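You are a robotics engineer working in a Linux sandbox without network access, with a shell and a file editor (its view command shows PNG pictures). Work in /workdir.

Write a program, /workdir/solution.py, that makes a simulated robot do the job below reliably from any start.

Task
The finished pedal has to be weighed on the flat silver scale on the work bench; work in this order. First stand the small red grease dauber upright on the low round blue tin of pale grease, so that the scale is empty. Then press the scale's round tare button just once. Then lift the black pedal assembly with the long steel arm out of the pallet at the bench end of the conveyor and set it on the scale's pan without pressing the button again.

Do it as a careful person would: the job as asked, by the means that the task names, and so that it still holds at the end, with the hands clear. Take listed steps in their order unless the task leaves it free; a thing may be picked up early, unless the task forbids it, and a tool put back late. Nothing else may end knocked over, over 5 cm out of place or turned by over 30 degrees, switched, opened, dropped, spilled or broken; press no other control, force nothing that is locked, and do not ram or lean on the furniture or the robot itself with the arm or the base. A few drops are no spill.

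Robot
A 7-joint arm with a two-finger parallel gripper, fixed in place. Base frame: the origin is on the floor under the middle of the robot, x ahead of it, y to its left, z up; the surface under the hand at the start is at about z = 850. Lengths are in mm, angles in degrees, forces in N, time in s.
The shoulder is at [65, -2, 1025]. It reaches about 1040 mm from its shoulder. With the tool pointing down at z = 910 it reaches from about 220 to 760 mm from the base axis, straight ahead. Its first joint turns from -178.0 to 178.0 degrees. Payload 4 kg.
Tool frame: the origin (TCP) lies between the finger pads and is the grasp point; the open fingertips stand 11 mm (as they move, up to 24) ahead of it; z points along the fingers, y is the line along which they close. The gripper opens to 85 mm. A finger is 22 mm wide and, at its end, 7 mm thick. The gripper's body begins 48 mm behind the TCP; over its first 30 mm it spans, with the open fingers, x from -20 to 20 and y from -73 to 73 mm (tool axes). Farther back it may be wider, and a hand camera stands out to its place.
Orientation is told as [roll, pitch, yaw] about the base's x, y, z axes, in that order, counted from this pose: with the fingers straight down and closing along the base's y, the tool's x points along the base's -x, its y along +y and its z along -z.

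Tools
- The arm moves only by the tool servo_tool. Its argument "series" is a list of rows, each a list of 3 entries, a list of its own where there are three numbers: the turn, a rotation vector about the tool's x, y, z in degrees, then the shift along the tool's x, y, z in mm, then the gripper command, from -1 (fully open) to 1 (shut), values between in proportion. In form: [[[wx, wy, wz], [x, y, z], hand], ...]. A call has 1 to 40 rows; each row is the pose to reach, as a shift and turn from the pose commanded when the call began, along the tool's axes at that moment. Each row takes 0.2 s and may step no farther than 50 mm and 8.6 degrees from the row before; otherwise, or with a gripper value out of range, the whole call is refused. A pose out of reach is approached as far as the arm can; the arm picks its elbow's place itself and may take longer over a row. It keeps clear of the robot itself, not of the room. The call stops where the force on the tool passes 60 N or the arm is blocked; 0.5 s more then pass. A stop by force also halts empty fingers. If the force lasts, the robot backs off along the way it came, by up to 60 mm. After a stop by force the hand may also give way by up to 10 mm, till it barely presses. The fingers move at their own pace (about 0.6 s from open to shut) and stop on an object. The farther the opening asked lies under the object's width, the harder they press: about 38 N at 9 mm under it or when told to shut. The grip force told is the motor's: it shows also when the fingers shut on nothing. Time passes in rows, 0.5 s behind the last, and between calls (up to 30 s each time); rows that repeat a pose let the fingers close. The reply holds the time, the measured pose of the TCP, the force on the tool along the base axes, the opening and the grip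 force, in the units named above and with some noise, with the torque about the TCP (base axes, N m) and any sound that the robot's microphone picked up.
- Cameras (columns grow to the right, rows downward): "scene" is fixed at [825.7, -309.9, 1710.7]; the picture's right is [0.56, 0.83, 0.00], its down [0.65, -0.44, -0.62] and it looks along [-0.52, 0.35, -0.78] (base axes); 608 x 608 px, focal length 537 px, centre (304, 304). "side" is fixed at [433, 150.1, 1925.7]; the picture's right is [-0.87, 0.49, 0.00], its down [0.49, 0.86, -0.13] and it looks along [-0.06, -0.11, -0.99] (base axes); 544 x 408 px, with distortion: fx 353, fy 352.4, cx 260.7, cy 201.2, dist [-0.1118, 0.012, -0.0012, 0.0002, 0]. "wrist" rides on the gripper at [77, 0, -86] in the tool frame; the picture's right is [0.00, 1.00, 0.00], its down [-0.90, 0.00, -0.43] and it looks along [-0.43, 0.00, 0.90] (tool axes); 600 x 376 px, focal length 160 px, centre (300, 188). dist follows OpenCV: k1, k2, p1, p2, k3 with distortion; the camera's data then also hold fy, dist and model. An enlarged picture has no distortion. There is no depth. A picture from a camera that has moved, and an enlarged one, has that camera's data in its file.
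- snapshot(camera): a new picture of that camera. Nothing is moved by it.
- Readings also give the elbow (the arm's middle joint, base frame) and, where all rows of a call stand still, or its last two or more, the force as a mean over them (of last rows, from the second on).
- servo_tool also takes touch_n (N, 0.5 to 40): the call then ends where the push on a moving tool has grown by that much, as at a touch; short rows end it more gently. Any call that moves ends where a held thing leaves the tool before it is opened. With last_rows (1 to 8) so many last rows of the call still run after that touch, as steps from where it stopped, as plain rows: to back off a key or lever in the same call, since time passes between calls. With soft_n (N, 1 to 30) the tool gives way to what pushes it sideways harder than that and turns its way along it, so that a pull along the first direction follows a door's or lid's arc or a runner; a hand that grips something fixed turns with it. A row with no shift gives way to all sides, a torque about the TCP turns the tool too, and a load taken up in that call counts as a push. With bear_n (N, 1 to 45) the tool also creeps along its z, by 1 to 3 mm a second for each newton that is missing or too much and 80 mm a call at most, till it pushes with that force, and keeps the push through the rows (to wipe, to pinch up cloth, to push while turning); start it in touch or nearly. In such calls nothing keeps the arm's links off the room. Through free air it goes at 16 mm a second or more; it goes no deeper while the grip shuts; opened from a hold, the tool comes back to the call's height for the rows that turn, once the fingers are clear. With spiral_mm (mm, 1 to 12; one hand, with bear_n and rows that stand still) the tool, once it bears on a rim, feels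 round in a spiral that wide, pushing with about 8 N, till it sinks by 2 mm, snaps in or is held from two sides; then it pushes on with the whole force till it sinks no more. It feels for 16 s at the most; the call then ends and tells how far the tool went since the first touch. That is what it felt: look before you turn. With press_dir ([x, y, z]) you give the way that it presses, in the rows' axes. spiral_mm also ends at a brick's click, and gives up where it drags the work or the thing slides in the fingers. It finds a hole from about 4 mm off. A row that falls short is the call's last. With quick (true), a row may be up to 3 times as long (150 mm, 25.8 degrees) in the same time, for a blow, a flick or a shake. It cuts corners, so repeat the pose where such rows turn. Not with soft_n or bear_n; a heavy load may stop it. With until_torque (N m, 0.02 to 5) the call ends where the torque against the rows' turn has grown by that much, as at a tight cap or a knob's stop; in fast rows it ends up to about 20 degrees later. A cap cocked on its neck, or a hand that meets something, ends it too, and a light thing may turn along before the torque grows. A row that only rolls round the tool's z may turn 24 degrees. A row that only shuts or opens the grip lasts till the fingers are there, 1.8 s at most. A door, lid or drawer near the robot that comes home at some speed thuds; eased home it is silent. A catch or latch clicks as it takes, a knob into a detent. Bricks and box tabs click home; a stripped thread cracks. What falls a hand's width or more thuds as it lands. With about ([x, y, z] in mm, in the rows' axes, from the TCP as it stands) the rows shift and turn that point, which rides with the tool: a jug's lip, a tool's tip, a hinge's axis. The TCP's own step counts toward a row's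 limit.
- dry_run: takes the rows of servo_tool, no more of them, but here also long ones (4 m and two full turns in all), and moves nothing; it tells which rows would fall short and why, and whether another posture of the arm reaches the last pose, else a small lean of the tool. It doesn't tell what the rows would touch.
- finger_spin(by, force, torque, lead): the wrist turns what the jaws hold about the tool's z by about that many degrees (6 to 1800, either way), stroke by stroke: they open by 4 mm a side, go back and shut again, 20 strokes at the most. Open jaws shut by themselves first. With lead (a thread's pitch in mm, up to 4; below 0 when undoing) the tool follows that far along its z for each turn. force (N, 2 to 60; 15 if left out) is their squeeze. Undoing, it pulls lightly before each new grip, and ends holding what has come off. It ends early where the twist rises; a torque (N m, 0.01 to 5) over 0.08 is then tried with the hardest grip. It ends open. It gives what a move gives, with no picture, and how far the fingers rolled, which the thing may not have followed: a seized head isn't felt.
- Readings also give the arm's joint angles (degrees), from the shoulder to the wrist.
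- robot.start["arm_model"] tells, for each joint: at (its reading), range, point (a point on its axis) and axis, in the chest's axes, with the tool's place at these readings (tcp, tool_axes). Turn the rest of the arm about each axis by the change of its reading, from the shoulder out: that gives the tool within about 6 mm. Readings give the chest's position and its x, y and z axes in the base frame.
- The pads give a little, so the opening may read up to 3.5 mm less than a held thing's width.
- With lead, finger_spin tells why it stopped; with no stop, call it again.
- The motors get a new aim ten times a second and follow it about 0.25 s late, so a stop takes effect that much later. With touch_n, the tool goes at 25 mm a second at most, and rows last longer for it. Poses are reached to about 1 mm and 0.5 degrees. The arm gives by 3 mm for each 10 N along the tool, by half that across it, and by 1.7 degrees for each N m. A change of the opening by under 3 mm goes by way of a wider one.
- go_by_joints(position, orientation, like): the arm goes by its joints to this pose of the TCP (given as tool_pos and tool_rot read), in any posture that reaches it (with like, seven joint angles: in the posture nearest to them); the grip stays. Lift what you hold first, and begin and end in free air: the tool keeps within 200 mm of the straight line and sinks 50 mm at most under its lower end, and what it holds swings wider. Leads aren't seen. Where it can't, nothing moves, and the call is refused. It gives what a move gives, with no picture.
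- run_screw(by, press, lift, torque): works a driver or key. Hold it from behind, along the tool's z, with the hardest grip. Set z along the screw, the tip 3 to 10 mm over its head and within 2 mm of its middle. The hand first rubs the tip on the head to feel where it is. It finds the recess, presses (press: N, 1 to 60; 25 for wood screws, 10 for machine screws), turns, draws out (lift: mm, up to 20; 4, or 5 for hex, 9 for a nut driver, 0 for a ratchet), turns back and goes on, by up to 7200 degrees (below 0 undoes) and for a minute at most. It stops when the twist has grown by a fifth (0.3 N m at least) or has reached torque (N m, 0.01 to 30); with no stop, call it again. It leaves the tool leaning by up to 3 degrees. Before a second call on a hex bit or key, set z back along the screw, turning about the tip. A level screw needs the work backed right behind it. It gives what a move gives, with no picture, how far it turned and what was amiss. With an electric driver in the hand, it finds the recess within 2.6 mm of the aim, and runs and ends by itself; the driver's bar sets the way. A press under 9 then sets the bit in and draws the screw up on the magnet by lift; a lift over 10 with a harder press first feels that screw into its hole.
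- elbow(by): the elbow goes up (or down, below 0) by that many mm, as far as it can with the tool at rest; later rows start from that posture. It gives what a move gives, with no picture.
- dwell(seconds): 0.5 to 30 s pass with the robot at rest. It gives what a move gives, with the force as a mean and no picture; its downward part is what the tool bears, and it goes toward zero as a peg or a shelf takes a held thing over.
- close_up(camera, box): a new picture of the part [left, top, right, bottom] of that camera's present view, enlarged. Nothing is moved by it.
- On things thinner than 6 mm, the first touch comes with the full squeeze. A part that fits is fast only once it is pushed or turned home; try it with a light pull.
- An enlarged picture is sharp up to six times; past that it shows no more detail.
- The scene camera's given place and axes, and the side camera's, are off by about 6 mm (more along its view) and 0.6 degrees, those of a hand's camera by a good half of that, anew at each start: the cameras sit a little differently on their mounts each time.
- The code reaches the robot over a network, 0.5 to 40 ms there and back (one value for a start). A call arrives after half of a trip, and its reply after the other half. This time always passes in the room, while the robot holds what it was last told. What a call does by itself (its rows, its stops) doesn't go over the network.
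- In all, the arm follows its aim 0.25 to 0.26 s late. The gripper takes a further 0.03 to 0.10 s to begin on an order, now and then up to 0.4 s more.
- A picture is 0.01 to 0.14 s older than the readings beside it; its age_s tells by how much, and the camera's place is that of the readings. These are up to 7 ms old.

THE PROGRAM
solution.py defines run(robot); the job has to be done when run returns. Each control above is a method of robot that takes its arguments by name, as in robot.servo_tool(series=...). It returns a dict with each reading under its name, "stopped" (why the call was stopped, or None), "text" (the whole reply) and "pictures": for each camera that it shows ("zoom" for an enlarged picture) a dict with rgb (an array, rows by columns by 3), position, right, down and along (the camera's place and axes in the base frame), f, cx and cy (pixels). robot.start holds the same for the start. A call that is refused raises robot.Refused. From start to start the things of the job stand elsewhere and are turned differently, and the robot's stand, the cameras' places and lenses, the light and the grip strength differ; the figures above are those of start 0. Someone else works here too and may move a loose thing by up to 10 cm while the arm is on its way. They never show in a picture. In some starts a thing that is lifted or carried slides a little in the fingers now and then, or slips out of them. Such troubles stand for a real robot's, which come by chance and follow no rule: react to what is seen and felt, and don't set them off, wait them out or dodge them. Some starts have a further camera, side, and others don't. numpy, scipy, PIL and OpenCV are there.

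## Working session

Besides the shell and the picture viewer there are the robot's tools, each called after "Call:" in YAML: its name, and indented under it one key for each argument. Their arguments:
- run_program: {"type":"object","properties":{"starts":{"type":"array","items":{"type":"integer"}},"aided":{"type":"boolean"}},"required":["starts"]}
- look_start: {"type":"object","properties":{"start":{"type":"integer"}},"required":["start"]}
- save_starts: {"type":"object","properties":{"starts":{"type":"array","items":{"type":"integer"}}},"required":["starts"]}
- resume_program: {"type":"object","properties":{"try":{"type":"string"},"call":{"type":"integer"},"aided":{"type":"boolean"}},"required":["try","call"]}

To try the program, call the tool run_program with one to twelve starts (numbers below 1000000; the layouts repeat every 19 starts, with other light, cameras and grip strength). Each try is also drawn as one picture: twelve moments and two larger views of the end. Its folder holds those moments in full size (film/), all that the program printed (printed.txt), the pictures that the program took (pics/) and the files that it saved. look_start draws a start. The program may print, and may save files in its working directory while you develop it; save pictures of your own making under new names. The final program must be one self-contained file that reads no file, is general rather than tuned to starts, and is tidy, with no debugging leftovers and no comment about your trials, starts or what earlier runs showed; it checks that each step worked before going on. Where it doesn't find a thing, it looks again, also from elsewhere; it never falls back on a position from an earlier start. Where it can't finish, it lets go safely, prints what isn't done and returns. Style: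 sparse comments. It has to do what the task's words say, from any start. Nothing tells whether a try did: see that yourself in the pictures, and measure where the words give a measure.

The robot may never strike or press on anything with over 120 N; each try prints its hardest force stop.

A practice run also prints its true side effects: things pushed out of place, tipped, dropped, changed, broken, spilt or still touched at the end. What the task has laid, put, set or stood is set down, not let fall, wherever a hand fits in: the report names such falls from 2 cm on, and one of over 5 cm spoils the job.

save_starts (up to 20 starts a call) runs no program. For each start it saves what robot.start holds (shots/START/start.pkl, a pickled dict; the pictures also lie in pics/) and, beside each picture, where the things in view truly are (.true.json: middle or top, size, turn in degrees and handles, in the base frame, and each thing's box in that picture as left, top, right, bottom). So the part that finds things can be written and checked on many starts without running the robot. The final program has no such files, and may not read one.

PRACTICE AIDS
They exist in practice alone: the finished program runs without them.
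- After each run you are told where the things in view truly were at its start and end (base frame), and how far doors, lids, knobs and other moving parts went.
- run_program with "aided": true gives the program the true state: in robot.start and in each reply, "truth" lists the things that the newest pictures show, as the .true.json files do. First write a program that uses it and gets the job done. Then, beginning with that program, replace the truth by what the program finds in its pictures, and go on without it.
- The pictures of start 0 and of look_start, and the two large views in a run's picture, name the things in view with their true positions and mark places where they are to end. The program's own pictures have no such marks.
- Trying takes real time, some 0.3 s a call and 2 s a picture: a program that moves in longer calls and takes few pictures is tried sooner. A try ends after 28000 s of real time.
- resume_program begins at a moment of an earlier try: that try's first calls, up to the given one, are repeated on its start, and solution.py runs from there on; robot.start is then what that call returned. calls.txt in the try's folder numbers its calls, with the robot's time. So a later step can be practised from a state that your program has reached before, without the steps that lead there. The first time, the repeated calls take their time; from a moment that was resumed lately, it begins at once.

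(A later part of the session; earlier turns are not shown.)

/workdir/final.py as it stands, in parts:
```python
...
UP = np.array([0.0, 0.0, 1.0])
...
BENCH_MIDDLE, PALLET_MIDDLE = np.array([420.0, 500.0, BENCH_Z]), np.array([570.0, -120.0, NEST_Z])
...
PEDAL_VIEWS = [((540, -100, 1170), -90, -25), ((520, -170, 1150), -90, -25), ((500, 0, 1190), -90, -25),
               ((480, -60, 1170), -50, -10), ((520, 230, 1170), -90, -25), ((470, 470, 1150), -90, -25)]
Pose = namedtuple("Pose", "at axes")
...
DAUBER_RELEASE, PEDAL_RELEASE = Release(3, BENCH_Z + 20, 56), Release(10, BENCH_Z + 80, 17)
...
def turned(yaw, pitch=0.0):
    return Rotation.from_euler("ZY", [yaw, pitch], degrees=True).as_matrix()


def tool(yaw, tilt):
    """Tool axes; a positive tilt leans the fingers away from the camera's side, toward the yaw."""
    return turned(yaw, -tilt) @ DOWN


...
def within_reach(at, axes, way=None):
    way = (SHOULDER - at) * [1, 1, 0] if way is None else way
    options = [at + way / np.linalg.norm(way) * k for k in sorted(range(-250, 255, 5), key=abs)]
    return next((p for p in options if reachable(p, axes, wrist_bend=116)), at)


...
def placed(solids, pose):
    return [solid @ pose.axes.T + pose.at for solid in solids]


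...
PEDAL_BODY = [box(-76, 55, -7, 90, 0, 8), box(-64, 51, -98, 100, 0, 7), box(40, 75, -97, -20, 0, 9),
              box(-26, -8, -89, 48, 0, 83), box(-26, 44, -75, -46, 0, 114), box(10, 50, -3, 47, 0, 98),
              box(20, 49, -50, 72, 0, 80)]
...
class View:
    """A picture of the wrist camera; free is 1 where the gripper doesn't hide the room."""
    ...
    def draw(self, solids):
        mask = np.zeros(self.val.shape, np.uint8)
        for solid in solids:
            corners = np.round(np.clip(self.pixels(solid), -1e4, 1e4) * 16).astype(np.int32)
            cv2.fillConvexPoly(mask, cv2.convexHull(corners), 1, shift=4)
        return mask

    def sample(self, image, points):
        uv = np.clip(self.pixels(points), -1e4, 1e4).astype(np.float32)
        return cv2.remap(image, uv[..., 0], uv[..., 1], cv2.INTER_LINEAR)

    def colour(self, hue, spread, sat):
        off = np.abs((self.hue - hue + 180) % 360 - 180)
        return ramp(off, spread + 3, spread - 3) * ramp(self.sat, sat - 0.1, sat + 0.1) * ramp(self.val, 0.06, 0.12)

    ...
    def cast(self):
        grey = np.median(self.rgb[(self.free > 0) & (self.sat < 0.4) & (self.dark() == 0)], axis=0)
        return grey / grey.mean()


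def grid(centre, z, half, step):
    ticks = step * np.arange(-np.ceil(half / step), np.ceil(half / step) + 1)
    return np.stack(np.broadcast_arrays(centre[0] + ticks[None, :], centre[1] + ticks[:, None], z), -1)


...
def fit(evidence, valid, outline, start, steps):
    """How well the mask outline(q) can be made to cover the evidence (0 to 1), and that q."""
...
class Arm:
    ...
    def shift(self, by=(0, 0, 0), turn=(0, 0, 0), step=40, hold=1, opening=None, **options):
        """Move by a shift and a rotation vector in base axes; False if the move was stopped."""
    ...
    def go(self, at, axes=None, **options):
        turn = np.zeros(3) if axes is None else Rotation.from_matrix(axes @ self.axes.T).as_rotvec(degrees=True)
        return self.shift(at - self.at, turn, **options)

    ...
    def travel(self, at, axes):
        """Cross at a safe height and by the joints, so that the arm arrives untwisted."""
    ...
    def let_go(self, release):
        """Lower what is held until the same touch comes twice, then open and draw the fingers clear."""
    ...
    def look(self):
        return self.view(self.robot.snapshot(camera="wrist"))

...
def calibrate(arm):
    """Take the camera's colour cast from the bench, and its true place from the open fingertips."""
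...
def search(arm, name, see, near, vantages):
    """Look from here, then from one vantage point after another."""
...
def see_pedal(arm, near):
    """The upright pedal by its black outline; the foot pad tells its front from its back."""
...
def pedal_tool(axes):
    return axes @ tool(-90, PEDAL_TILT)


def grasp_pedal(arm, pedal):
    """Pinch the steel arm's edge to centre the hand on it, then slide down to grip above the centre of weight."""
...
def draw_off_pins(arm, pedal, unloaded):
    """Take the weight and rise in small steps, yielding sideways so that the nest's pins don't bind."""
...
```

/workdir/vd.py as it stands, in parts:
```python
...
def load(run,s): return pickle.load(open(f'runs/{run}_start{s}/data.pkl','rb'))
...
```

Call:
resume_program:
  try: "029_start13"
  call: 57
  aided: true

```text
start 13: the program ran to its end; ended at 122 s after 17 calls; force stops 0; side effects: pedal arm is still touched; picture: runs/033_start13/film.png
truly, at the start (base frame, mm): grease dauber middle [398.0, 438.0, 903.0], turned -35.0 degrees; grease tin middle [225.0, 331.0, 862.0], turned -172.0 degrees; parts scale tare button middle [364.0, 516.0, 869.0], slid to -0.0 (shut 0.0, open 2.0); pedal assembly middle [575.0, -148.0, 955.0], turned 180.0 degrees; parts scale pan top [419.0, 412.0, 868.0], turned 180.0 degrees; parts bin middle [80.0, 490.0, 885.0], turned 180.0 degrees; cap screw middle [115.0, 491.0, 859.0], turned -12.0 degrees; cap screw middle [69.0, 471.0, 859.0], turned 98.0 degrees; cap screw middle [82.0, 514.0, 859.0], turned 112.0 degrees; line direction switch middle [-75.0, 500.0, 947.0], turned to -40.0 degrees (shut -40.0, open 40.0); cap screw middle [93.0, 529.0, 859.0], turned -70.0 degrees; cap screw middle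 [98.0, 553.0, 859.0], turned -82.0 degrees; cap screw middle [46.0, 533.0, 859.0], turned 4.0 degrees; parts scale middle [419.0, 430.0, 859.0], turned 180.0 degrees
truly, at the end (base frame, mm): grease dauber middle [225.0, 331.0, 909.0], turned -23.0 degrees; grease tin middle [225.0, 331.0, 862.0], turned -172.0 degrees; parts scale tare button middle [364.0, 516.0, 869.0], slid to -0.0 (shut 0.0, open 2.0); pedal assembly middle [577.0, -150.0, 1088.0], turned 180.0 degrees; parts scale pan top [419.0, 412.0, 868.0], turned 180.0 degrees; pedal arm middle [524.0, -18.0, 1125.0], turned to -0.0 degrees (shut 0.0, open 13.0); black block middle [507.0, 47.0, 918.0], turned 180.0 degrees; fixture pallet middle [585.0, -50.0, 921.0], turned 180.0 degrees
truly, parts that move: parts scale tare button slides from 0 (shut) to 2 (open) mm: -0 at the start, -0 to -0 on the way, -0 at the end; line direction switch turns from -40 (shut) to 40 (open) degrees: -40 at the start, -40 to -40 on the way, -40 at the end; pedal arm turns from 0 (shut) to 13 (open) degrees: -0 at the start, -0 to -0 on the way, -0 at the end
69.9 [ 568.6 -102.6 1142.2] [  7.4 -47.4 -41.2] 1 21.4 [-0.08, -0.2, 0.03]
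28
76.4 [ 455.3  295.9 1138.8] [  6.7 -46.9 -41.8] 1 21.9 [-0.06, -0.18, -0.01]
82.8 [ 567.7 -103.9 1141.7] [  6.3 -47.1 -44.7] 1 22.0 [-0.07, -0.18, 0.0]
28
89.3 [ 451.2  292.8 1140.1] [  6.8 -46.8 -45.1] 1 21.8 [-0.09, -0.21, 0.02]
95.7 [ 569.  -105.4 1143.4] [  7.  -46.6 -55.4] 1 22.0 [-0.12, -0.16, -0.01]
20
103.9 [ 452.4  294.6 1137.8] [  7.6 -46.6 -55.8] 1 21.5 [-0.11, -0.19, -0.01]
112.3 [ 567.2 -103.3 1143.2] [  6.8 -47.7 -55.2] 1 21.4 [-0.08, -0.14, 0.0]
40
117.4 [ 453.7  293.3 1140.2] [  7.3 -47.3 -56.2] 1 21.6 [-0.08, -0.16, 0.0]
122.4 [ 569.5 -103.  1143.4] [  7.5 -47.  -55.4] 1 22.1 [-0.09, -0.17, -0.01]
```

```bash
cd /workdir && grep -n "grasp_pedal\|draw_off\|carry_to_pan" runs/025_start5/log.txt | head -16 | sed 's/<weigh_pedal//' | cut -c1-200; echo; grep -h draw_off runs/02[2-5]_*/log.txt runs/029_*/log.txt | python -c "
import sys,re,numpy as np
f=[float(re.findall(r'\[(.*?)\]',l)[1].split()[2]) for l in sys.stdin]
print(np.histogram(f,bins=np.arange(-24,-9,0.5)))"
```

```text
101:grasp_pedal 105.7 [ 617.9 -132.  1047.5] [ 0.6 -0.2 -0.3] [0.03, -0.03, 0.02] 35.7  
102:grasp_pedal 108.0 [ 620.3 -133.  1012.2] [0.  0.1 0.2] [0.01, 0.0, 0.02] 35.7  
103:grasp_pedal 110.5 [ 617.9 -133.3 1012.4] [-0.4 -1.2 -0. ] [0.02, 0.12, -0.05] 11.8   REL [  7.1 -64.7 -57.4] 0
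104:grasp_pedal 111.9 [ 617.9 -133.3 1012.4] [0.2 0.2 0. ] [0.0, -0.01, -0.01] 15.5   REL [  7.1 -64.7 -57.4] 0
105:grasp_pedal 114.4 [ 618.3 -145.6  989.6] [-0.1 -0.1  1.2] [-0.03, -0.02, 0.02] 15.5   REL [  6.7 -52.4 -34.6] 0
106:grasp_pedal 116.7 [ 618.1 -145.7  989.6] [-0.8  0.2  0.2] [-0.03, 0.11, 0.01] 11.7   REL [  6.9 -52.3 -34.6] 0
107:draw_off_pins 118.7 [ 618.8 -146.1  991.9] [  0.4  -0.2 -14.3] [-0.02, -0.24, 0.01] 11.7   REL [  6.2 -51.9 -34.9] 0
108:draw_off_pins 120.1 [ 618.5 -147.6 1005.4] [ 0.3  0.2 -6.3] [-0.02, -0.12, 0.06] 11.7   REL [  6.5 -50.4 -50.4] 0
109:draw_off_pins 121.4 [ 618.4 -147.6 1005.4] [ 1.2 -1.8 -0.1] [-0.04, -0.26, 0.06] 11.7   REL [  6.6 -50.4 -50.4] 0
110:draw_off_pins 122.8 [ 618.4 -147.5 1005.4] [ 1.9 -1.8 -6.1] [-0.01, -0.32, 0.04] 11.7   REL [  6.6 -50.5 -50.4] 0
111:draw_off_pins 124.1 [ 618.6 -147.5 1007.3] [  0.3  -1.  -14.6] [-0.03, -0.16, -0.02] 11.7   REL [  6.4 -50.5 -50.3] 0
112:carry_to_pan 125.4 [ 620.1 -145.  1065.9] [ 0.6 -0.2 -2.6] [0.07, 0.04, 0.02] 2.4  
121:grasp_pedal 134.5 [ 618.6 -133.4 1050.8] [ 0.5  0.  -0.3] [-0.02, 0.04, 0.03] 35.9  
122:grasp_pedal 137.1 [ 619.9 -133.3 1007.9] [0.8 0.5 0.7] [-0.01, 0.01, 0.0] 35.9  
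123:grasp_pedal 139.6 [ 619.6 -136.3 1006.5] [-0.6 -2.2 -0.1] [0.07, -0.01, -0.04] 12.1   REL [  6.4 -60.7 -45.5] 2
124:grasp_pedal 141.2 [ 619.3 -136.2 1008.4] [-0.1 -0.1 -0.9] [-0.01, -0.01, -0.01] 15.7   REL [  6.7 -60.8 -48.4] 2

(array([ 0,  0,  0,  0,  0,  0,  0,  0,  0,  0,  0,  0,  0,  2,  0,  0,  8,
        9, 32, 68, 15,  0,  1,  0,  0,  0,  0,  0,  0]), array([-24. , -23.5, -23. , -22.5, -22. , -21.5, -21. , -20.5, -20. ,
       -19.5, -19. , -18.5, -18. , -17.5, -17. , -16.5, -16. , -15.5,
       -15. , -14.5, -14. , -13.5, -13. , -12.5, -12. , -11.5, -11. ,
       -10.5, -10. ,  -9.5]))
```

```bash
cd /workdir && cat > t.py <<'E'
import pickle,cv2,numpy as np
ims=[]
for r in ('029_start13','029_start39'):
    D=pickle.load(open(f'runs/{r}/data.pkl','rb'))
    d=[d for d in D if d['name'].startswith('follow_scale') and d['w']<20][0]
    ims.append(cv2.resize((255*(d['pic']['rgb']/255)**0.6).astype(np.uint8)[:,150:450],None,fx=2,fy=2,interpolation=cv2.INTER_CUBIC))
cv2.imwrite('v/held.png',np.hstack(ims)[...,::-1])
E
python t.py
```

```text
(no output)
```

View /workdir/v/held.png

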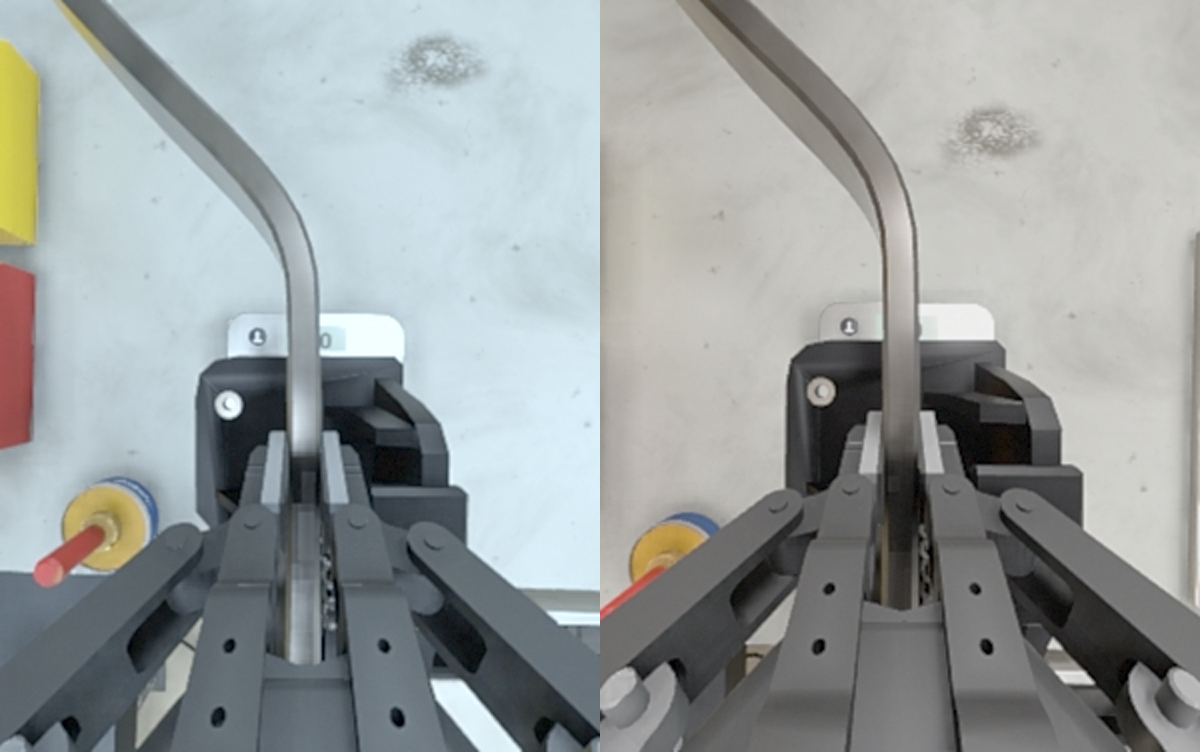

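```bash
cd /workdir && cat > exp5.py <<'E'

def run(robot):
    arm = Arm(robot); calibrate(arm)
    arm.travel(np.array(PEDAL_VIEWS[0][0], float), tool(*PEDAL_VIEWS[0][1:]))
    pedal = search(arm, "pedal", see_pedal, PALLET_MIDDLE, PEDAL_VIEWS[1:])
    axes = pedal_tool(pedal.axes)
    arm.go(within_reach(pedal.at + pedal.axes @ [-7, 45, 220], axes), axes)
    pedal = see_pedal(arm, pedal.at)
    un = grasp_pedal(arm, pedal)
    pickle.dump((pedal.at, pedal.axes, arm.camera_offset, arm.camera_tint), open('pedal.pkl', 'wb'))
    def shot(): arm.look()
    shot()
    for dz in (6, 7, -9):
        arm.shift(opening=16, hold=2); arm.shift(dz * UP, step=3); arm.shift(opening=0, hold=4); shot()
    draw_off_pins(arm, pedal, un); shot()
    arm.shift(53 * UP, step=28); shot()
    arm.shift(80 * UP, step=28); shot()
    arm.shift(-120 * UP, step=28); arm.let_go(PEDAL_RELEASE)
E
cat final.py exp5.py harness.py > solution.py
```

```text
(no output)
```

Call:
run_program:
  starts: [13,9,25,34,23,28]
  aided: true

```text
start 13: the program crashed; ended at 31 s after 25 calls; force stops 0; side effects: pedal arm is still touched; picture: runs/034_start13/film.png
truly, at the start (base frame, mm): grease dauber middle [398.0, 438.0, 903.0], turned -35.0 degrees; grease tin middle [225.0, 331.0, 862.0], turned -172.0 degrees; parts scale tare button middle [364.0, 516.0, 869.0], slid to -0.0 (shut 0.0, open 2.0); pedal assembly middle [575.0, -148.0, 955.0], turned 180.0 degrees; parts scale pan top [419.0, 412.0, 868.0], turned 180.0 degrees; parts bin middle [80.0, 490.0, 885.0], turned 180.0 degrees; cap screw middle [115.0, 491.0, 859.0], turned -12.0 degrees; cap screw middle [69.0, 471.0, 859.0], turned 98.0 degrees; cap screw middle [82.0, 514.0, 859.0], turned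 112.0 degrees; line direction switch middle [-75.0, 500.0, 947.0], turned to -40.0 degrees (shut -40.0, open 40.0); cap screw middle [93.0, 529.0, 859.0], turned -70.0 degrees; cap screw middle [98.0, 553.0, 859.0], turned -82.0 degrees; cap screw middle [46.0, 533.0, 859.0], turned 4.0 degrees; parts scale middle [419.0, 430.0, 859.0], turned 180.0 degrees
truly, at the end (base frame, mm): grease dauber middle [398.0, 438.0, 903.0], turned -35.0 degrees; grease tin middle [225.0, 331.0, 862.0], turned -172.0 degrees; parts scale tare button middle [364.0, 516.0, 869.0], slid to -0.0 (shut 0.0, open 2.0); pedal assembly middle [575.0, -148.0, 955.0], turned 180.0 degrees; parts scale pan top [419.0, 412.0, 868.0], turned 180.0 degrees; pedal arm middle [523.0, -16.0, 992.0], turned to -0.0 degrees (shut 0.0, open 13.0); fixture pallet middle [585.0, -50.0, 921.0], turned 180.0 degrees; black block middle [507.0, 47.0, 918.0], turned 180.0 degrees
truly, parts that move: parts scale tare button slides from 0 (shut) to 2 (open) mm: -0 at the start, -0 to -0 on the way, -0 at the end; line direction switch turns from -40 (shut) to 40 (open) degrees: -40 at the start, -40 to -40 on the way, -40 at the end; pedal arm turns from 0 (shut) to 13 (open) degrees: -0 at the start, -0 to -0 on the way, -0 at the end
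Traceback (most recent call last):
  File "solution.py", line 861, in run
    try: _run(Proxy())
         ~~~~^^^^^^^^^
  File "solution.py", line 804, in run
    draw_off_pins(arm, pedal, un); shot()
    ~~~~~~~~~~~~~^^^^^^^^^^^^^^^^
  File "solution.py", line 699, in draw_off_pins
    force, torque = pedal.axes.T @ (arm.force - unloaded), pedal.axes.T @ arm.torque
                                    ~~~~~~~~~~^~~~~~~~~~
TypeError: unsupported operand type(s) for -: 'float' and 'NoneType'

start 9: the program ran to its end; ended at 59 s after 42 calls; force stops 0; side effects: none; picture: runs/034_start9/film.png
truly, at the start (base frame, mm): grease dauber middle [443.0, 435.0, 903.0], turned 17.0 degrees; grease tin middle [235.0, 675.0, 862.0], turned -144.0 degrees; parts scale tare button middle [395.0, 577.0, 869.0], slid to -0.0 (shut 0.0, open 2.0); pedal assembly middle [575.0, -148.0, 955.0], turned 180.0 degrees; parts scale pan top [450.0, 473.0, 868.0], turned 180.0 degrees; pedal arm middle [522.0, -16.0, 992.0], turned to -0.0 degrees (shut 0.0, open 13.0); black block middle [507.0, 47.0, 918.0], turned 180.0 degrees; fixture pallet middle [585.0, -50.0, 921.0], turned 180.0 degrees
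truly, at the end (base frame, mm): grease dauber middle [443.0, 435.0, 903.0], turned 17.0 degrees; grease tin middle [235.0, 675.0, 862.0], turned -144.0 degrees; parts scale tare button middle [395.0, 577.0, 869.0], slid to -0.0 (shut 0.0, open 2.0); pedal assembly middle [575.0, -148.0, 955.0], turned 180.0 degrees; parts scale pan top [450.0, 473.0, 868.0], turned 180.0 degrees; pedal arm middle [522.0, -16.0, 992.0], turned to -0.0 degrees (shut 0.0, open 13.0); fixture pallet middle [585.0, -50.0, 921.0], turned 180.0 degrees; black block middle [507.0, 47.0, 918.0], turned 180.0 degrees
truly, parts that move: parts scale tare button slides from 0 (shut) to 2 (open) mm: -0 at the start, -0 to -0 on the way, -0 at the end; pedal arm turns from 0 (shut) to 13 (open) degrees: -0 at the start, -0 to -0 on the way, -0 at the end

start 25: the program ran to its end; ended at 62 s after 43 calls; force stops 0; side effects: none; picture: runs/034_start25/film.png
truly, at the start (base frame, mm): grease dauber middle [560.0, 490.0, 903.0], turned -26.0 degrees; grease tin middle [321.0, 481.0, 862.0], turned -88.0 degrees; parts scale tare button middle [520.0, 516.0, 869.0], slid to -0.0 (shut 0.0, open 2.0); pedal assembly middle [575.0, -148.0, 955.0], turned 180.0 degrees; parts scale pan top [575.0, 412.0, 868.0], turned 180.0 degrees; pedal arm middle [522.0, -16.0, 992.0], turned to -0.0 degrees (shut 0.0, open 13.0); black block middle [507.0, 47.0, 918.0], turned 180.0 degrees; fixture pallet middle [585.0, -50.0, 921.0], turned 180.0 degrees
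truly, at the end (base frame, mm): grease dauber middle [560.0, 490.0, 903.0], turned -26.0 degrees; grease tin middle [321.0, 481.0, 862.0], turned -88.0 degrees; parts scale tare button middle [520.0, 516.0, 869.0], slid to -0.0 (shut 0.0, open 2.0); pedal assembly middle [575.0, -148.0, 955.0], turned 180.0 degrees; parts scale pan top [575.0, 412.0, 868.0], turned 180.0 degrees; pedal arm middle [522.0, -16.0, 992.0], turned to -0.0 degrees (shut 0.0, open 13.0); fixture pallet middle [585.0, -50.0, 921.0], turned 180.0 degrees; black block middle [507.0, 47.0, 918.0], turned 180.0 degrees
truly, parts that move: parts scale tare button slides from 0 (shut) to 2 (open) mm: -0 at the start, -0 to -0 on the way, -0 at the end; pedal arm turns from 0 (shut) to 13 (open) degrees: -0 at the start, -0 to -0 on the way, -0 at the end

start 34: the program ran to its end; ended at 61 s after 42 calls; force stops 0; side effects: none; picture: runs/034_start34/film.png
truly, at the start (base frame, mm): grease dauber middle [496.0, 574.0, 903.0], turned 34.0 degrees; grease tin middle [292.0, 715.0, 862.0], turned 17.0 degrees; parts scale tare button middle [445.0, 619.0, 869.0], slid to -0.0 (shut 0.0, open 2.0); pedal assembly middle [625.0, -148.0, 955.0], turned 180.0 degrees; parts scale pan top [500.0, 515.0, 868.0], turned 180.0 degrees; line direction switch middle [-25.0, 500.0, 947.0], turned to -40.0 degrees (shut -40.0, open 40.0); ram switch middle [-120.0, 500.0, 947.0], turned to -40.0 degrees (shut -40.0, open 40.0); far belt button middle [-25.0, 585.0, 943.0], slid to -0.0 (shut 0.0, open 4.0); parts bin middle [130.0, 490.0, 885.0], turned 180.0 degrees; cap screw middle [119.0, 471.0, 859.0], turned 98.0 degrees; near belt button middle [-120.0, 585.0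, 943.0], slid to -0.0 (shut 0.0, open 4.0); cap screw middle [132.0, 514.0, 859.0], turned 112.0 degrees; cap screw middle [96.0, 533.0, 859.0], turned 4.0 degrees; cap screw middle [165.0, 491.0, 859.0], turned -12.0 degrees; cap screw middle [143.0, 529.0, 859.0], turned -70.0 degrees; cap screw middle [148.0, 553.0, 859.0], turned -82.0 degrees
truly, at the end (base frame, mm): grease dauber middle [496.0, 574.0, 903.0], turned 34.0 degrees; grease tin middle [292.0, 715.0, 862.0], turned 17.0 degrees; parts scale tare button middle [445.0, 619.0, 869.0], slid to -0.0 (shut 0.0, open 2.0); pedal assembly middle [625.0, -148.0, 955.0], turned 180.0 degrees; parts scale pan top [500.0, 515.0, 868.0], turned 180.0 degrees; pedal arm middle [572.0, -16.0, 992.0], turned to -0.0 degrees (shut 0.0, open 13.0); fixture pallet middle [635.0, -50.0, 921.0], turned 180.0 degrees; black block middle [557.0, 47.0, 918.0], turned 180.0 degrees
truly, parts that move: parts scale tare button slides from 0 (shut) to 2 (open) mm: -0 at the start, -0 to -0 on the way, -0 at the end; line direction switch turns from -40 (shut) to 40 (open) degrees: -40 at the start, -40 to -40 on the way, -40 at the end; ram switch turns from -40 (shut) to 40 (open) degrees: -40 at the start, -40 to -40 on the way, -40 at the end; far belt button slides from 0 (shut) to 4 (open) mm: -0 at the start, -0 to -0 on the way, -0 at the end; near belt button slides from 0 (shut) to 4 (open) mm: -0 at the start, -0 to -0 on the way, -0 at the end; line start button slides from 0 (shut) to 4 (open) mm: -0 at the start, -0 to -0 on the way, -0 at the end; pedal arm turns from 0 (shut) to 13 (open) degrees: -0 at the start, -0 to -0 on the way, -0 at the end

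start 23: the program ran to its end; ended at 58 s after 43 calls; force stops 0; side effects: none; picture: runs/034_start23/film.png
truly, at the start (base frame, mm): grease dauber middle [401.0, 510.0, 903.0], turned -19.0 degrees; grease tin middle [199.0, 532.0, 862.0], turned 86.0 degrees; parts scale tare button middle [313.0, 566.0, 869.0], slid to -0.0 (shut 0.0, open 2.0); pedal assembly middle [525.0, -98.0, 955.0], turned 180.0 degrees; parts scale pan top [368.0, 462.0, 868.0], turned -180.0 degrees; parts bin middle [30.0, 540.0, 885.0], turned -180.0 degrees; cap screw middle [19.0, 521.0, 859.0], turned 98.0 degrees; cap screw middle [65.0, 541.0, 859.0], turned -12.0 degrees; cap screw middle [31.0, 564.0, 859.0], turned 112.0 degrees; line direction switch middle [-125.0, 550.0, 947.0], turned to -40.0 degrees (shut -40.0, open 40.0); cap screw middle [42.0, 579.0, 859.0], turned -70.0 degrees; cap screw middle [-4.0, 583.0, 859.0], turned 4.0 degrees; cap screw middle [47.0, 603.0, 859.0], turned -82.0 degrees; far belt button middle [-125.0, 635.0, 943.0], slid to -0.0 (shut 0.0, open 4.0); ram switch middle [-220.0, 550.0, 947.0], turned to -40.0 degrees (shut -40.0, open 40.0); parts scale middle [368.0, 480.0, 859.0], turned -180.0 degrees
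truly, at the end (base frame, mm): grease dauber middle [401.0, 510.0, 903.0], turned -19.0 degrees; grease tin middle [199.0, 532.0, 862.0], turned 86.0 degrees; parts scale tare button middle [313.0, 566.0, 869.0], slid to -0.0 (shut 0.0, open 2.0); pedal assembly middle [525.0, -98.0, 955.0], turned 180.0 degrees; parts scale pan top [368.0, 462.0, 868.0], turned -180.0 degrees; pedal arm middle [472.0, 34.0, 992.0], turned to -0.0 degrees (shut 0.0, open 13.0); fixture pallet middle [535.0, 0.0, 921.0], turned -180.0 degrees; black block middle [457.0, 97.0, 918.0], turned -180.0 degrees
truly, parts that move: parts scale tare button slides from 0 (shut) to 2 (open) mm: -0 at the start, -0 to -0 on the way, -0 at the end; line direction switch turns from -40 (shut) to 40 (open) degrees: -40 at the start, -40 to -40 on the way, -40 at the end; far belt button slides from 0 (shut) to 4 (open) mm: -0 at the start, -0 to -0 on the way, -0 at the end; ram switch turns from -40 (shut) to 40 (open) degrees: -40 at the start, -40 to -40 on the way, -40 at the end; pedal arm turns from 0 (shut) to 13 (open) degrees: -0 at the start, -0 to -0 on the way, -0 at the end

start 28: the program ran to its end; ended at 60 s after 43 calls; force stops 0; side effects: none; picture: runs/034_start28/film.png
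truly, at the start (base frame, mm): grease dauber middle [443.0, 435.0, 903.0], turned 17.0 degrees; grease tin middle [235.0, 675.0, 862.0], turned -144.0 degrees; parts scale tare button middle [395.0, 577.0, 869.0], slid to -0.0 (shut 0.0, open 2.0); pedal assembly middle [575.0, -148.0, 955.0], turned 180.0 degrees; parts scale pan top [450.0, 473.0, 868.0], turned 180.0 degrees; line direction switch middle [-75.0, 500.0, 947.0], turned to -40.0 degrees (shut -40.0, open 40.0); parts bin middle [80.0, 490.0, 885.0], turned 180.0 degrees; cap screw middle [69.0, 471.0, 859.0], turned 98.0 degrees; cap screw middle [115.0, 491.0, 859.0], turned -12.0 degrees; cap screw middle [82.0, 514.0, 859.0], turned 112.0 degrees; cap screw middle [93.0, 529.0, 859.0], turned -70.0 degrees; cap screw middle [46.0, 533.0, 859.0], turned 4.0 degrees; far belt button middle [-75.0, 585.0, 943.0], slid to -0.0 (shut 0.0, open 4.0); cap screw middle [98.0, 553.0, 859.0], turned -82.0 degrees; ram switch middle [-170.0, 500.0, 947.0], turned to -40.0 degrees (shut -40.0, open 40.0); near belt button middle [-170.0, 585.0, 943.0], slid to -0.0 (shut 0.0, open 4.0)
truly, at the end (base frame, mm): grease dauber middle [443.0, 435.0, 903.0], turned 17.0 degrees; grease tin middle [235.0, 675.0, 862.0], turned -144.0 degrees; parts scale tare button middle [395.0, 577.0, 869.0], slid to -0.0 (shut 0.0, open 2.0); pedal assembly middle [575.0, -148.0, 955.0], turned 180.0 degrees; parts scale pan top [450.0, 473.0, 868.0], turned 180.0 degrees; pedal arm middle [522.0, -16.0, 992.0], turned to -0.0 degrees (shut 0.0, open 13.0); fixture pallet middle [585.0, -50.0, 921.0], turned 180.0 degrees; black block middle [507.0, 47.0, 918.0], turned 180.0 degrees
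truly, parts that move: parts scale tare button slides from 0 (shut) to 2 (open) mm: -0 at the start, -0 to -0 on the way, -0 at the end; line direction switch turns from -40 (shut) to 40 (open) degrees: -40 at the start, -40 to -40 on the way, -40 at the end; far belt button slides from 0 (shut) to 4 (open) mm: -0 at the start, -0 to -0 on the way, -0 at the end; ram switch turns from -40 (shut) to 40 (open) degrees: -40 at the start, -40 to -40 on the way, -40 at the end; near belt button slides from 0 (shut) to 4 (open) mm: -0 at the start, -0 to -0 on the way, -0 at the end; pedal arm turns from 0 (shut) to 13 (open) degrees: -0 at the start, -0 to -0 on the way, -0 at the end
```

```bash
cd /workdir && grep "see_pedal \|grasp_pedal" runs/034_start13/log.txt | cut -c1-230; cat > t.py <<'E'
import pickle,glob,sys
exec(open('final.py').read())
def sunk(g, v, pedal, cx, cy, z, half, clip, m=4):
    patch = pedal.at + grid((cx, cy), z, half, 1) @ pedal.axes.T
    f=lambda view: clip(view)
    template = g.sample(f(g), patch[m:-m, m:-m])
    sc=[cv2.matchTemplate(g.sample(f(v), patch - drop * UP), template, cv2.TM_CCOEFF_NORMED).max() for drop in range(-4,24)]
    return int(np.argmax(sc))-4, max(sc)
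S=[];ims=[]
for r in sorted(glob.glob('runs/034_*')):
    D=pickle.load(open(r+'/data.pkl','rb')); at,ax,off,tint=pickle.load(open(r+'/pedal.pkl','rb'))
    D=[d for d in D if d['name'].startswith('shot')]
    V=[View(d['pic'],Pose(d['p'],d['R']),d['w'],off,tint) for d in D]
    z=[[d['p'][2]-t['centre'][2] for t in d['truth'] if t['name']=='pedal assembly'][0] for d in D]
    S.append((r,V,np.array(z)-z[0],Pose(at,ax)))
    patch = at + grid((0, 60), 80, 90, 1) @ ax.T
    ims.append(np.hstack([V[0].sample(v.rgb*(0.6+0.4*v.free[...,None]),patch)[::-1] for v in V]+[np.zeros((181,181,3))]*(7-len(V))))
cv2.imwrite('v/held.png',(255*np.clip(np.vstack(ims),0,1)**0.6).astype(np.uint8)[...,::-1])
pickle.dump([(r,z) for r,V,z,p in S],open('/tmp/z.pkl','wb'))
if __name__=='__main__':
  for r,V,z,p in S: print(r,np.round(z))
E
python t.py
```

```text
       best see_pedal 0.82
    see_pedal 3 [ 577.7 -147.6  897. ] yaw 0.1 up 1.00 ERR [2.7 0.4] 0.5s
       best see_pedal 0.78
    see_pedal 4 [ 579.4 -147.5  868. ] yaw -3.1 up 1.00 ERR [4.4 0.5] 0.5s
grasp_pedal 13.3 [ 575.5  -81.5 1021.7] [ 0.2  0.4 -0.4] [-0.01, -0.01, 0.0] 36.5  
grasp_pedal 14.8 [ 577.1  -80.8 1010.9] [-1.6 -1.1  0.9] [-0.01, -0.01, 0.0] 36.5 ['stopped in row 5: the force on the tool changed '] J[-22, 36, 0, 68, -24, 85, 114]
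runs/034_start13 [0. 2. 9. 4.]
runs/034_start23 [ 0.  6. 13.  4.  4.  4.  4.]
runs/034_start25 [ 0.  6. 14.  4.  5.  4.  4.]
runs/034_start28 [ 0.  6. 12.  3.  3.  6.  6.]
runs/034_start34 [ 0.  6. 13.  4.  4.  9.  9.]
runs/034_start9 [ 0.  5. 12.  3.  3.  4. 12.]
```

View /workdir/v/held.png

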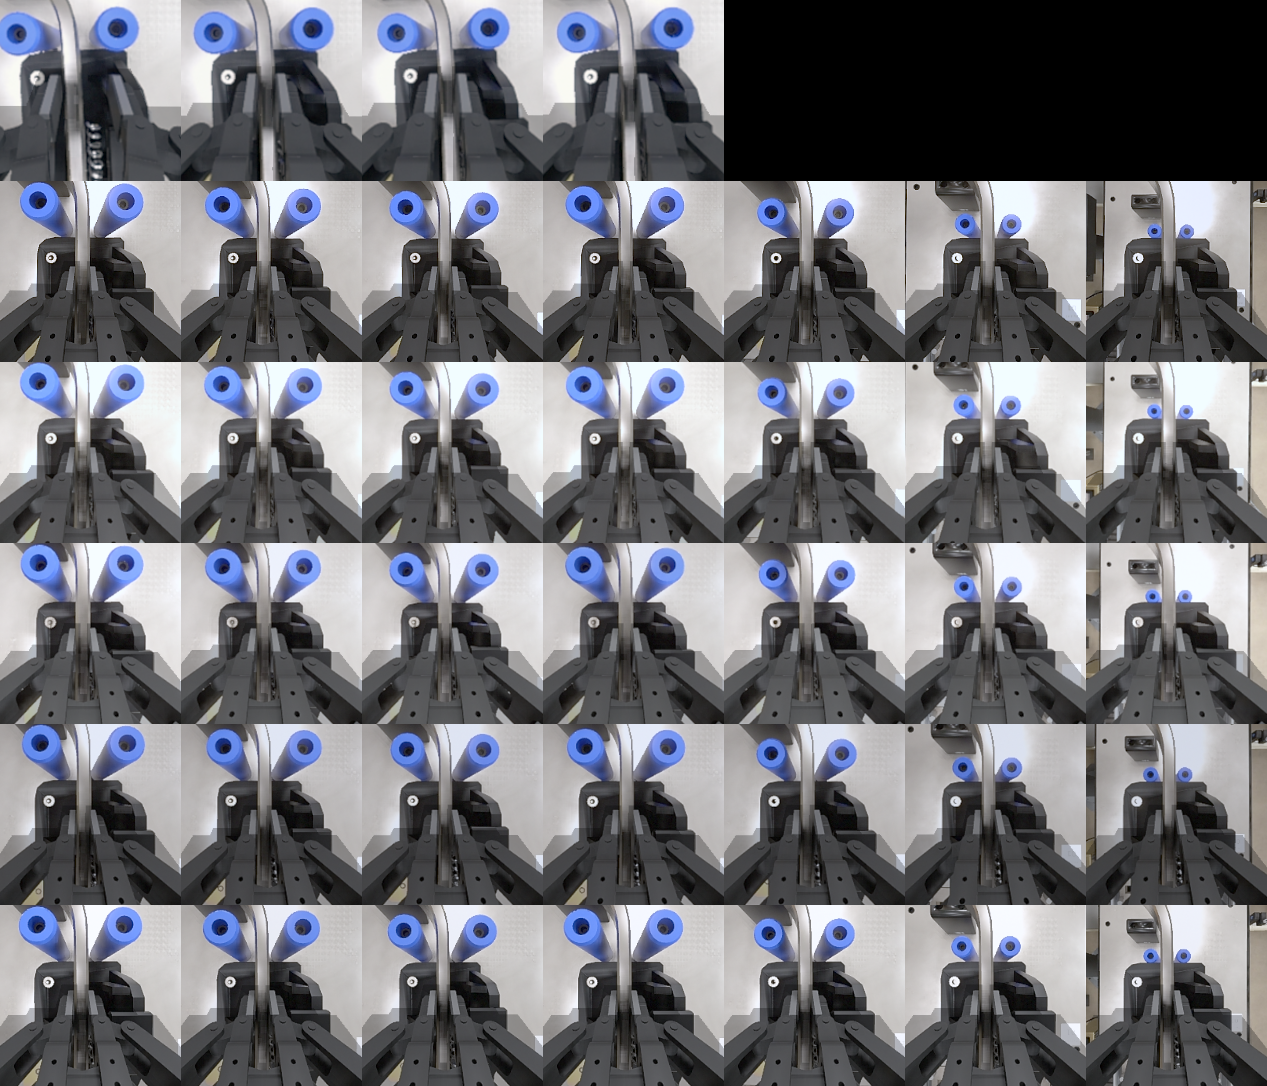

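```bash
cd /workdir && cat > t2.py <<'E'
__name__='x'
exec(open('t.py').read())
S=S[1:]
def ev(name,fn):
    e=[];o=[]
    for r,V,z,p in S:
        est=[fn(V[0],v,p) for v in V[1:]]; o.append(' '.join('%d'%x for x in est)); e+=list(np.array(est)-z[1:])
    print(name,'bias %.1f sd %.1f max %.1f'%(np.mean(e),np.std(e),np.abs(e).max()),' | '.join(o))
print(' | '.join(' '.join('%d'%round(x) for x in z[1:]) for r,V,z,p in S))
def nccf(x0,x1,y0,y1,zz,clip,mx,my):
    def fn(g,v,p):
        xs,ys=np.meshgrid(np.arange(x0-mx,x1+mx,.5),np.arange(y0-my,y1+my,.5))
        patch=p.at+np.stack([xs,ys,xs*0+zz],-1)@p.axes.T
        t=g.sample(clip(g),patch[2*my:len(patch)-2*my,2*mx:patch.shape[1]-2*mx]); im=clip(v)
        return max(range(-4,24),key=lambda d:cv2.matchTemplate(g.sample(im,patch-d*UP),t,cv2.TM_CCOEFF_NORMED).max())
    return fn
dark=lambda v:v.dark(); lg=lambda v:np.log(v.val+0.05)
for nm,c in (('dark',dark),('log',lg)):
    ev(nm+' right',nccf(25,65,45,75,80,c,0,3))
    ev(nm+' right2',nccf(25,65,35,70,80,c,0,3))
    ev(nm+' all',nccf(-55,65,55,85,70,c,3,3))
    ev(nm+' all2',nccf(-55,65,55,80,60,c,3,3))
    ev(nm+' sq',nccf(22,62,40,80,80,c,0,0))
E
python t2.py
cat > t3.py <<'E'
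import pickle,glob
exec(open('final.py').read())
for r in sorted(glob.glob('runs/034_*')+glob.glob('runs/029_*')+glob.glob('runs/025_*')):
    D=pickle.load(open(r+'/data.pkl','rb')); off=D[0].get('offset',np.zeros(3)); o=[]
    tint=View(D[0]['pic'],Pose(D[0]['p'],D[0]['R']),85,off,np.ones(3)).cast()
    for d in D:
        t=[t for t in d['truth'] or [] if t['name']=='pedal assembly']
        if d['name'].startswith('see_pedal') and t and t[0]['centre'][1]<100:
            view=View(d['pic'],Pose(d['p'],d['R']),d['w'],off,tint); dark, valid = view.dark(), view.free * (1 - view.colour(228, 15, 0.5))
            c=t[0]['centre']
            s=[fit(dark,valid,lambda q:view.draw(placed(PEDAL_BODY,Pose(np.array([*q[:2],z]),turned(q[2])))),[c[0]+5,c[1]-5,0],[8,8,5])[0] for z in (897,868,925)]
            o.append('%.2f/%.2f/%.2f'%tuple(s))
    print(r[5:],*o)
E
python t3.py
```

```text
6 13 4 4 4 4 | 6 14 4 5 4 4 | 6 12 3 3 6 6 | 6 13 4 4 9 9 | 5 12 3 3 4 12
dark right bias 1.3 sd 0.7 max 2.9 7 15 5 5 5 5 | 7 16 5 5 5 5 | 7 15 4 4 7 7 | 7 15 5 5 10 10 | 6 15 5 5 4 15
dark right2 bias 1.2 sd 0.7 max 2.9 8 15 5 5 5 5 | 6 16 5 5 5 6 | 7 14 3 3 7 7 | 8 15 5 5 10 10 | 6 15 4 4 4 15
dark all bias 0.0 sd 0.8 max 1.7 6 11 4 4 4 4 | 5 13 4 5 5 6 | 6 11 3 3 6 6 | 6 13 5 5 10 10 | 5 11 3 4 3 13
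dark all2 bias 0.7 sd 0.7 max 1.9 7 12 5 5 5 5 | 5 14 5 6 6 6 | 6 13 3 4 7 7 | 6 13 5 5 10 10 | 5 13 3 4 4 14
dark sq bias 1.2 sd 0.8 max 2.9 8 15 5 5 5 5 | 6 16 5 5 6 6 | 7 14 3 3 7 7 | 7 15 5 5 11 11 | 6 15 4 4 4 15
log right bias 1.2 sd 0.8 max 2.9 8 15 5 5 5 5 | 6 16 5 5 5 5 | 7 14 3 3 7 7 | 7 15 5 5 11 11 | 6 15 4 4 4 15
log right2 bias 1.2 sd 0.7 max 2.5 8 15 5 5 5 5 | 6 16 5 5 5 6 | 7 14 3 3 7 7 | 8 15 5 5 10 11 | 6 15 4 4 4 14
log all bias -0.2 sd 0.8 max 1.7 5 11 4 4 4 4 | 5 12 4 5 5 5 | 5 11 3 3 6 6 | 6 12 4 5 10 9 | 5 11 3 4 4 13
log all2 bias 0.4 sd 0.8 max 1.9 6 12 4 5 5 5 | 5 13 5 5 6 6 | 6 12 3 4 6 7 | 6 12 5 5 10 10 | 5 12 3 4 4 14
log sq bias 1.0 sd 0.6 max 2.5 8 14 5 5 5 5 | 6 15 5 5 5 5 | 7 14 3 3 6 6 | 8 15 5 5 10 10 | 6 15 4 4 4 14
025_start10 0.84/0.80/0.78 0.84/0.78/0.78
025_start13 0.82/0.78/0.71 0.79/0.78/0.69
025_start18 0.85/0.81/0.74 0.83/0.80/0.73
025_start3 0.84/0.79/0.75 0.85/0.79/0.78
025_start5 0.82/0.82/0.81 0.82/0.80/0.79 0.83/0.80/0.82 0.82/0.80/0.82
025_start9 0.87/0.79/0.79 0.86/0.79/0.80
029_start10 0.84/0.79/0.77 0.85/0.78/0.78
029_start13 0.82/0.78/0.68 0.78/0.78/0.69
029_start38 0.79/0.79/0.76 0.84/0.82/0.77
029_start39 0.80/0.75/0.74 0.83/0.77/0.77
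029_start9 0.87/0.78/0.79 0.86/0.79/0.80 0.85/0.78/0.83 0.85/0.77/0.84 0.82/0.75/0.83 0.82/0.75/0.84
034_start13 0.82/0.78/0.68 0.78/0.79/0.70
034_start23 0.76/0.72/0.71 0.83/0.76/0.79
034_start25 0.86/0.81/0.78 0.85/0.80/0.78
034_start28 0.84/0.79/0.77 0.88/0.82/0.81
034_start34 0.85/0.82/0.80 0.89/0.82/0.85
034_start9 0.87/0.79/0.79 0.86/0.79/0.80
```

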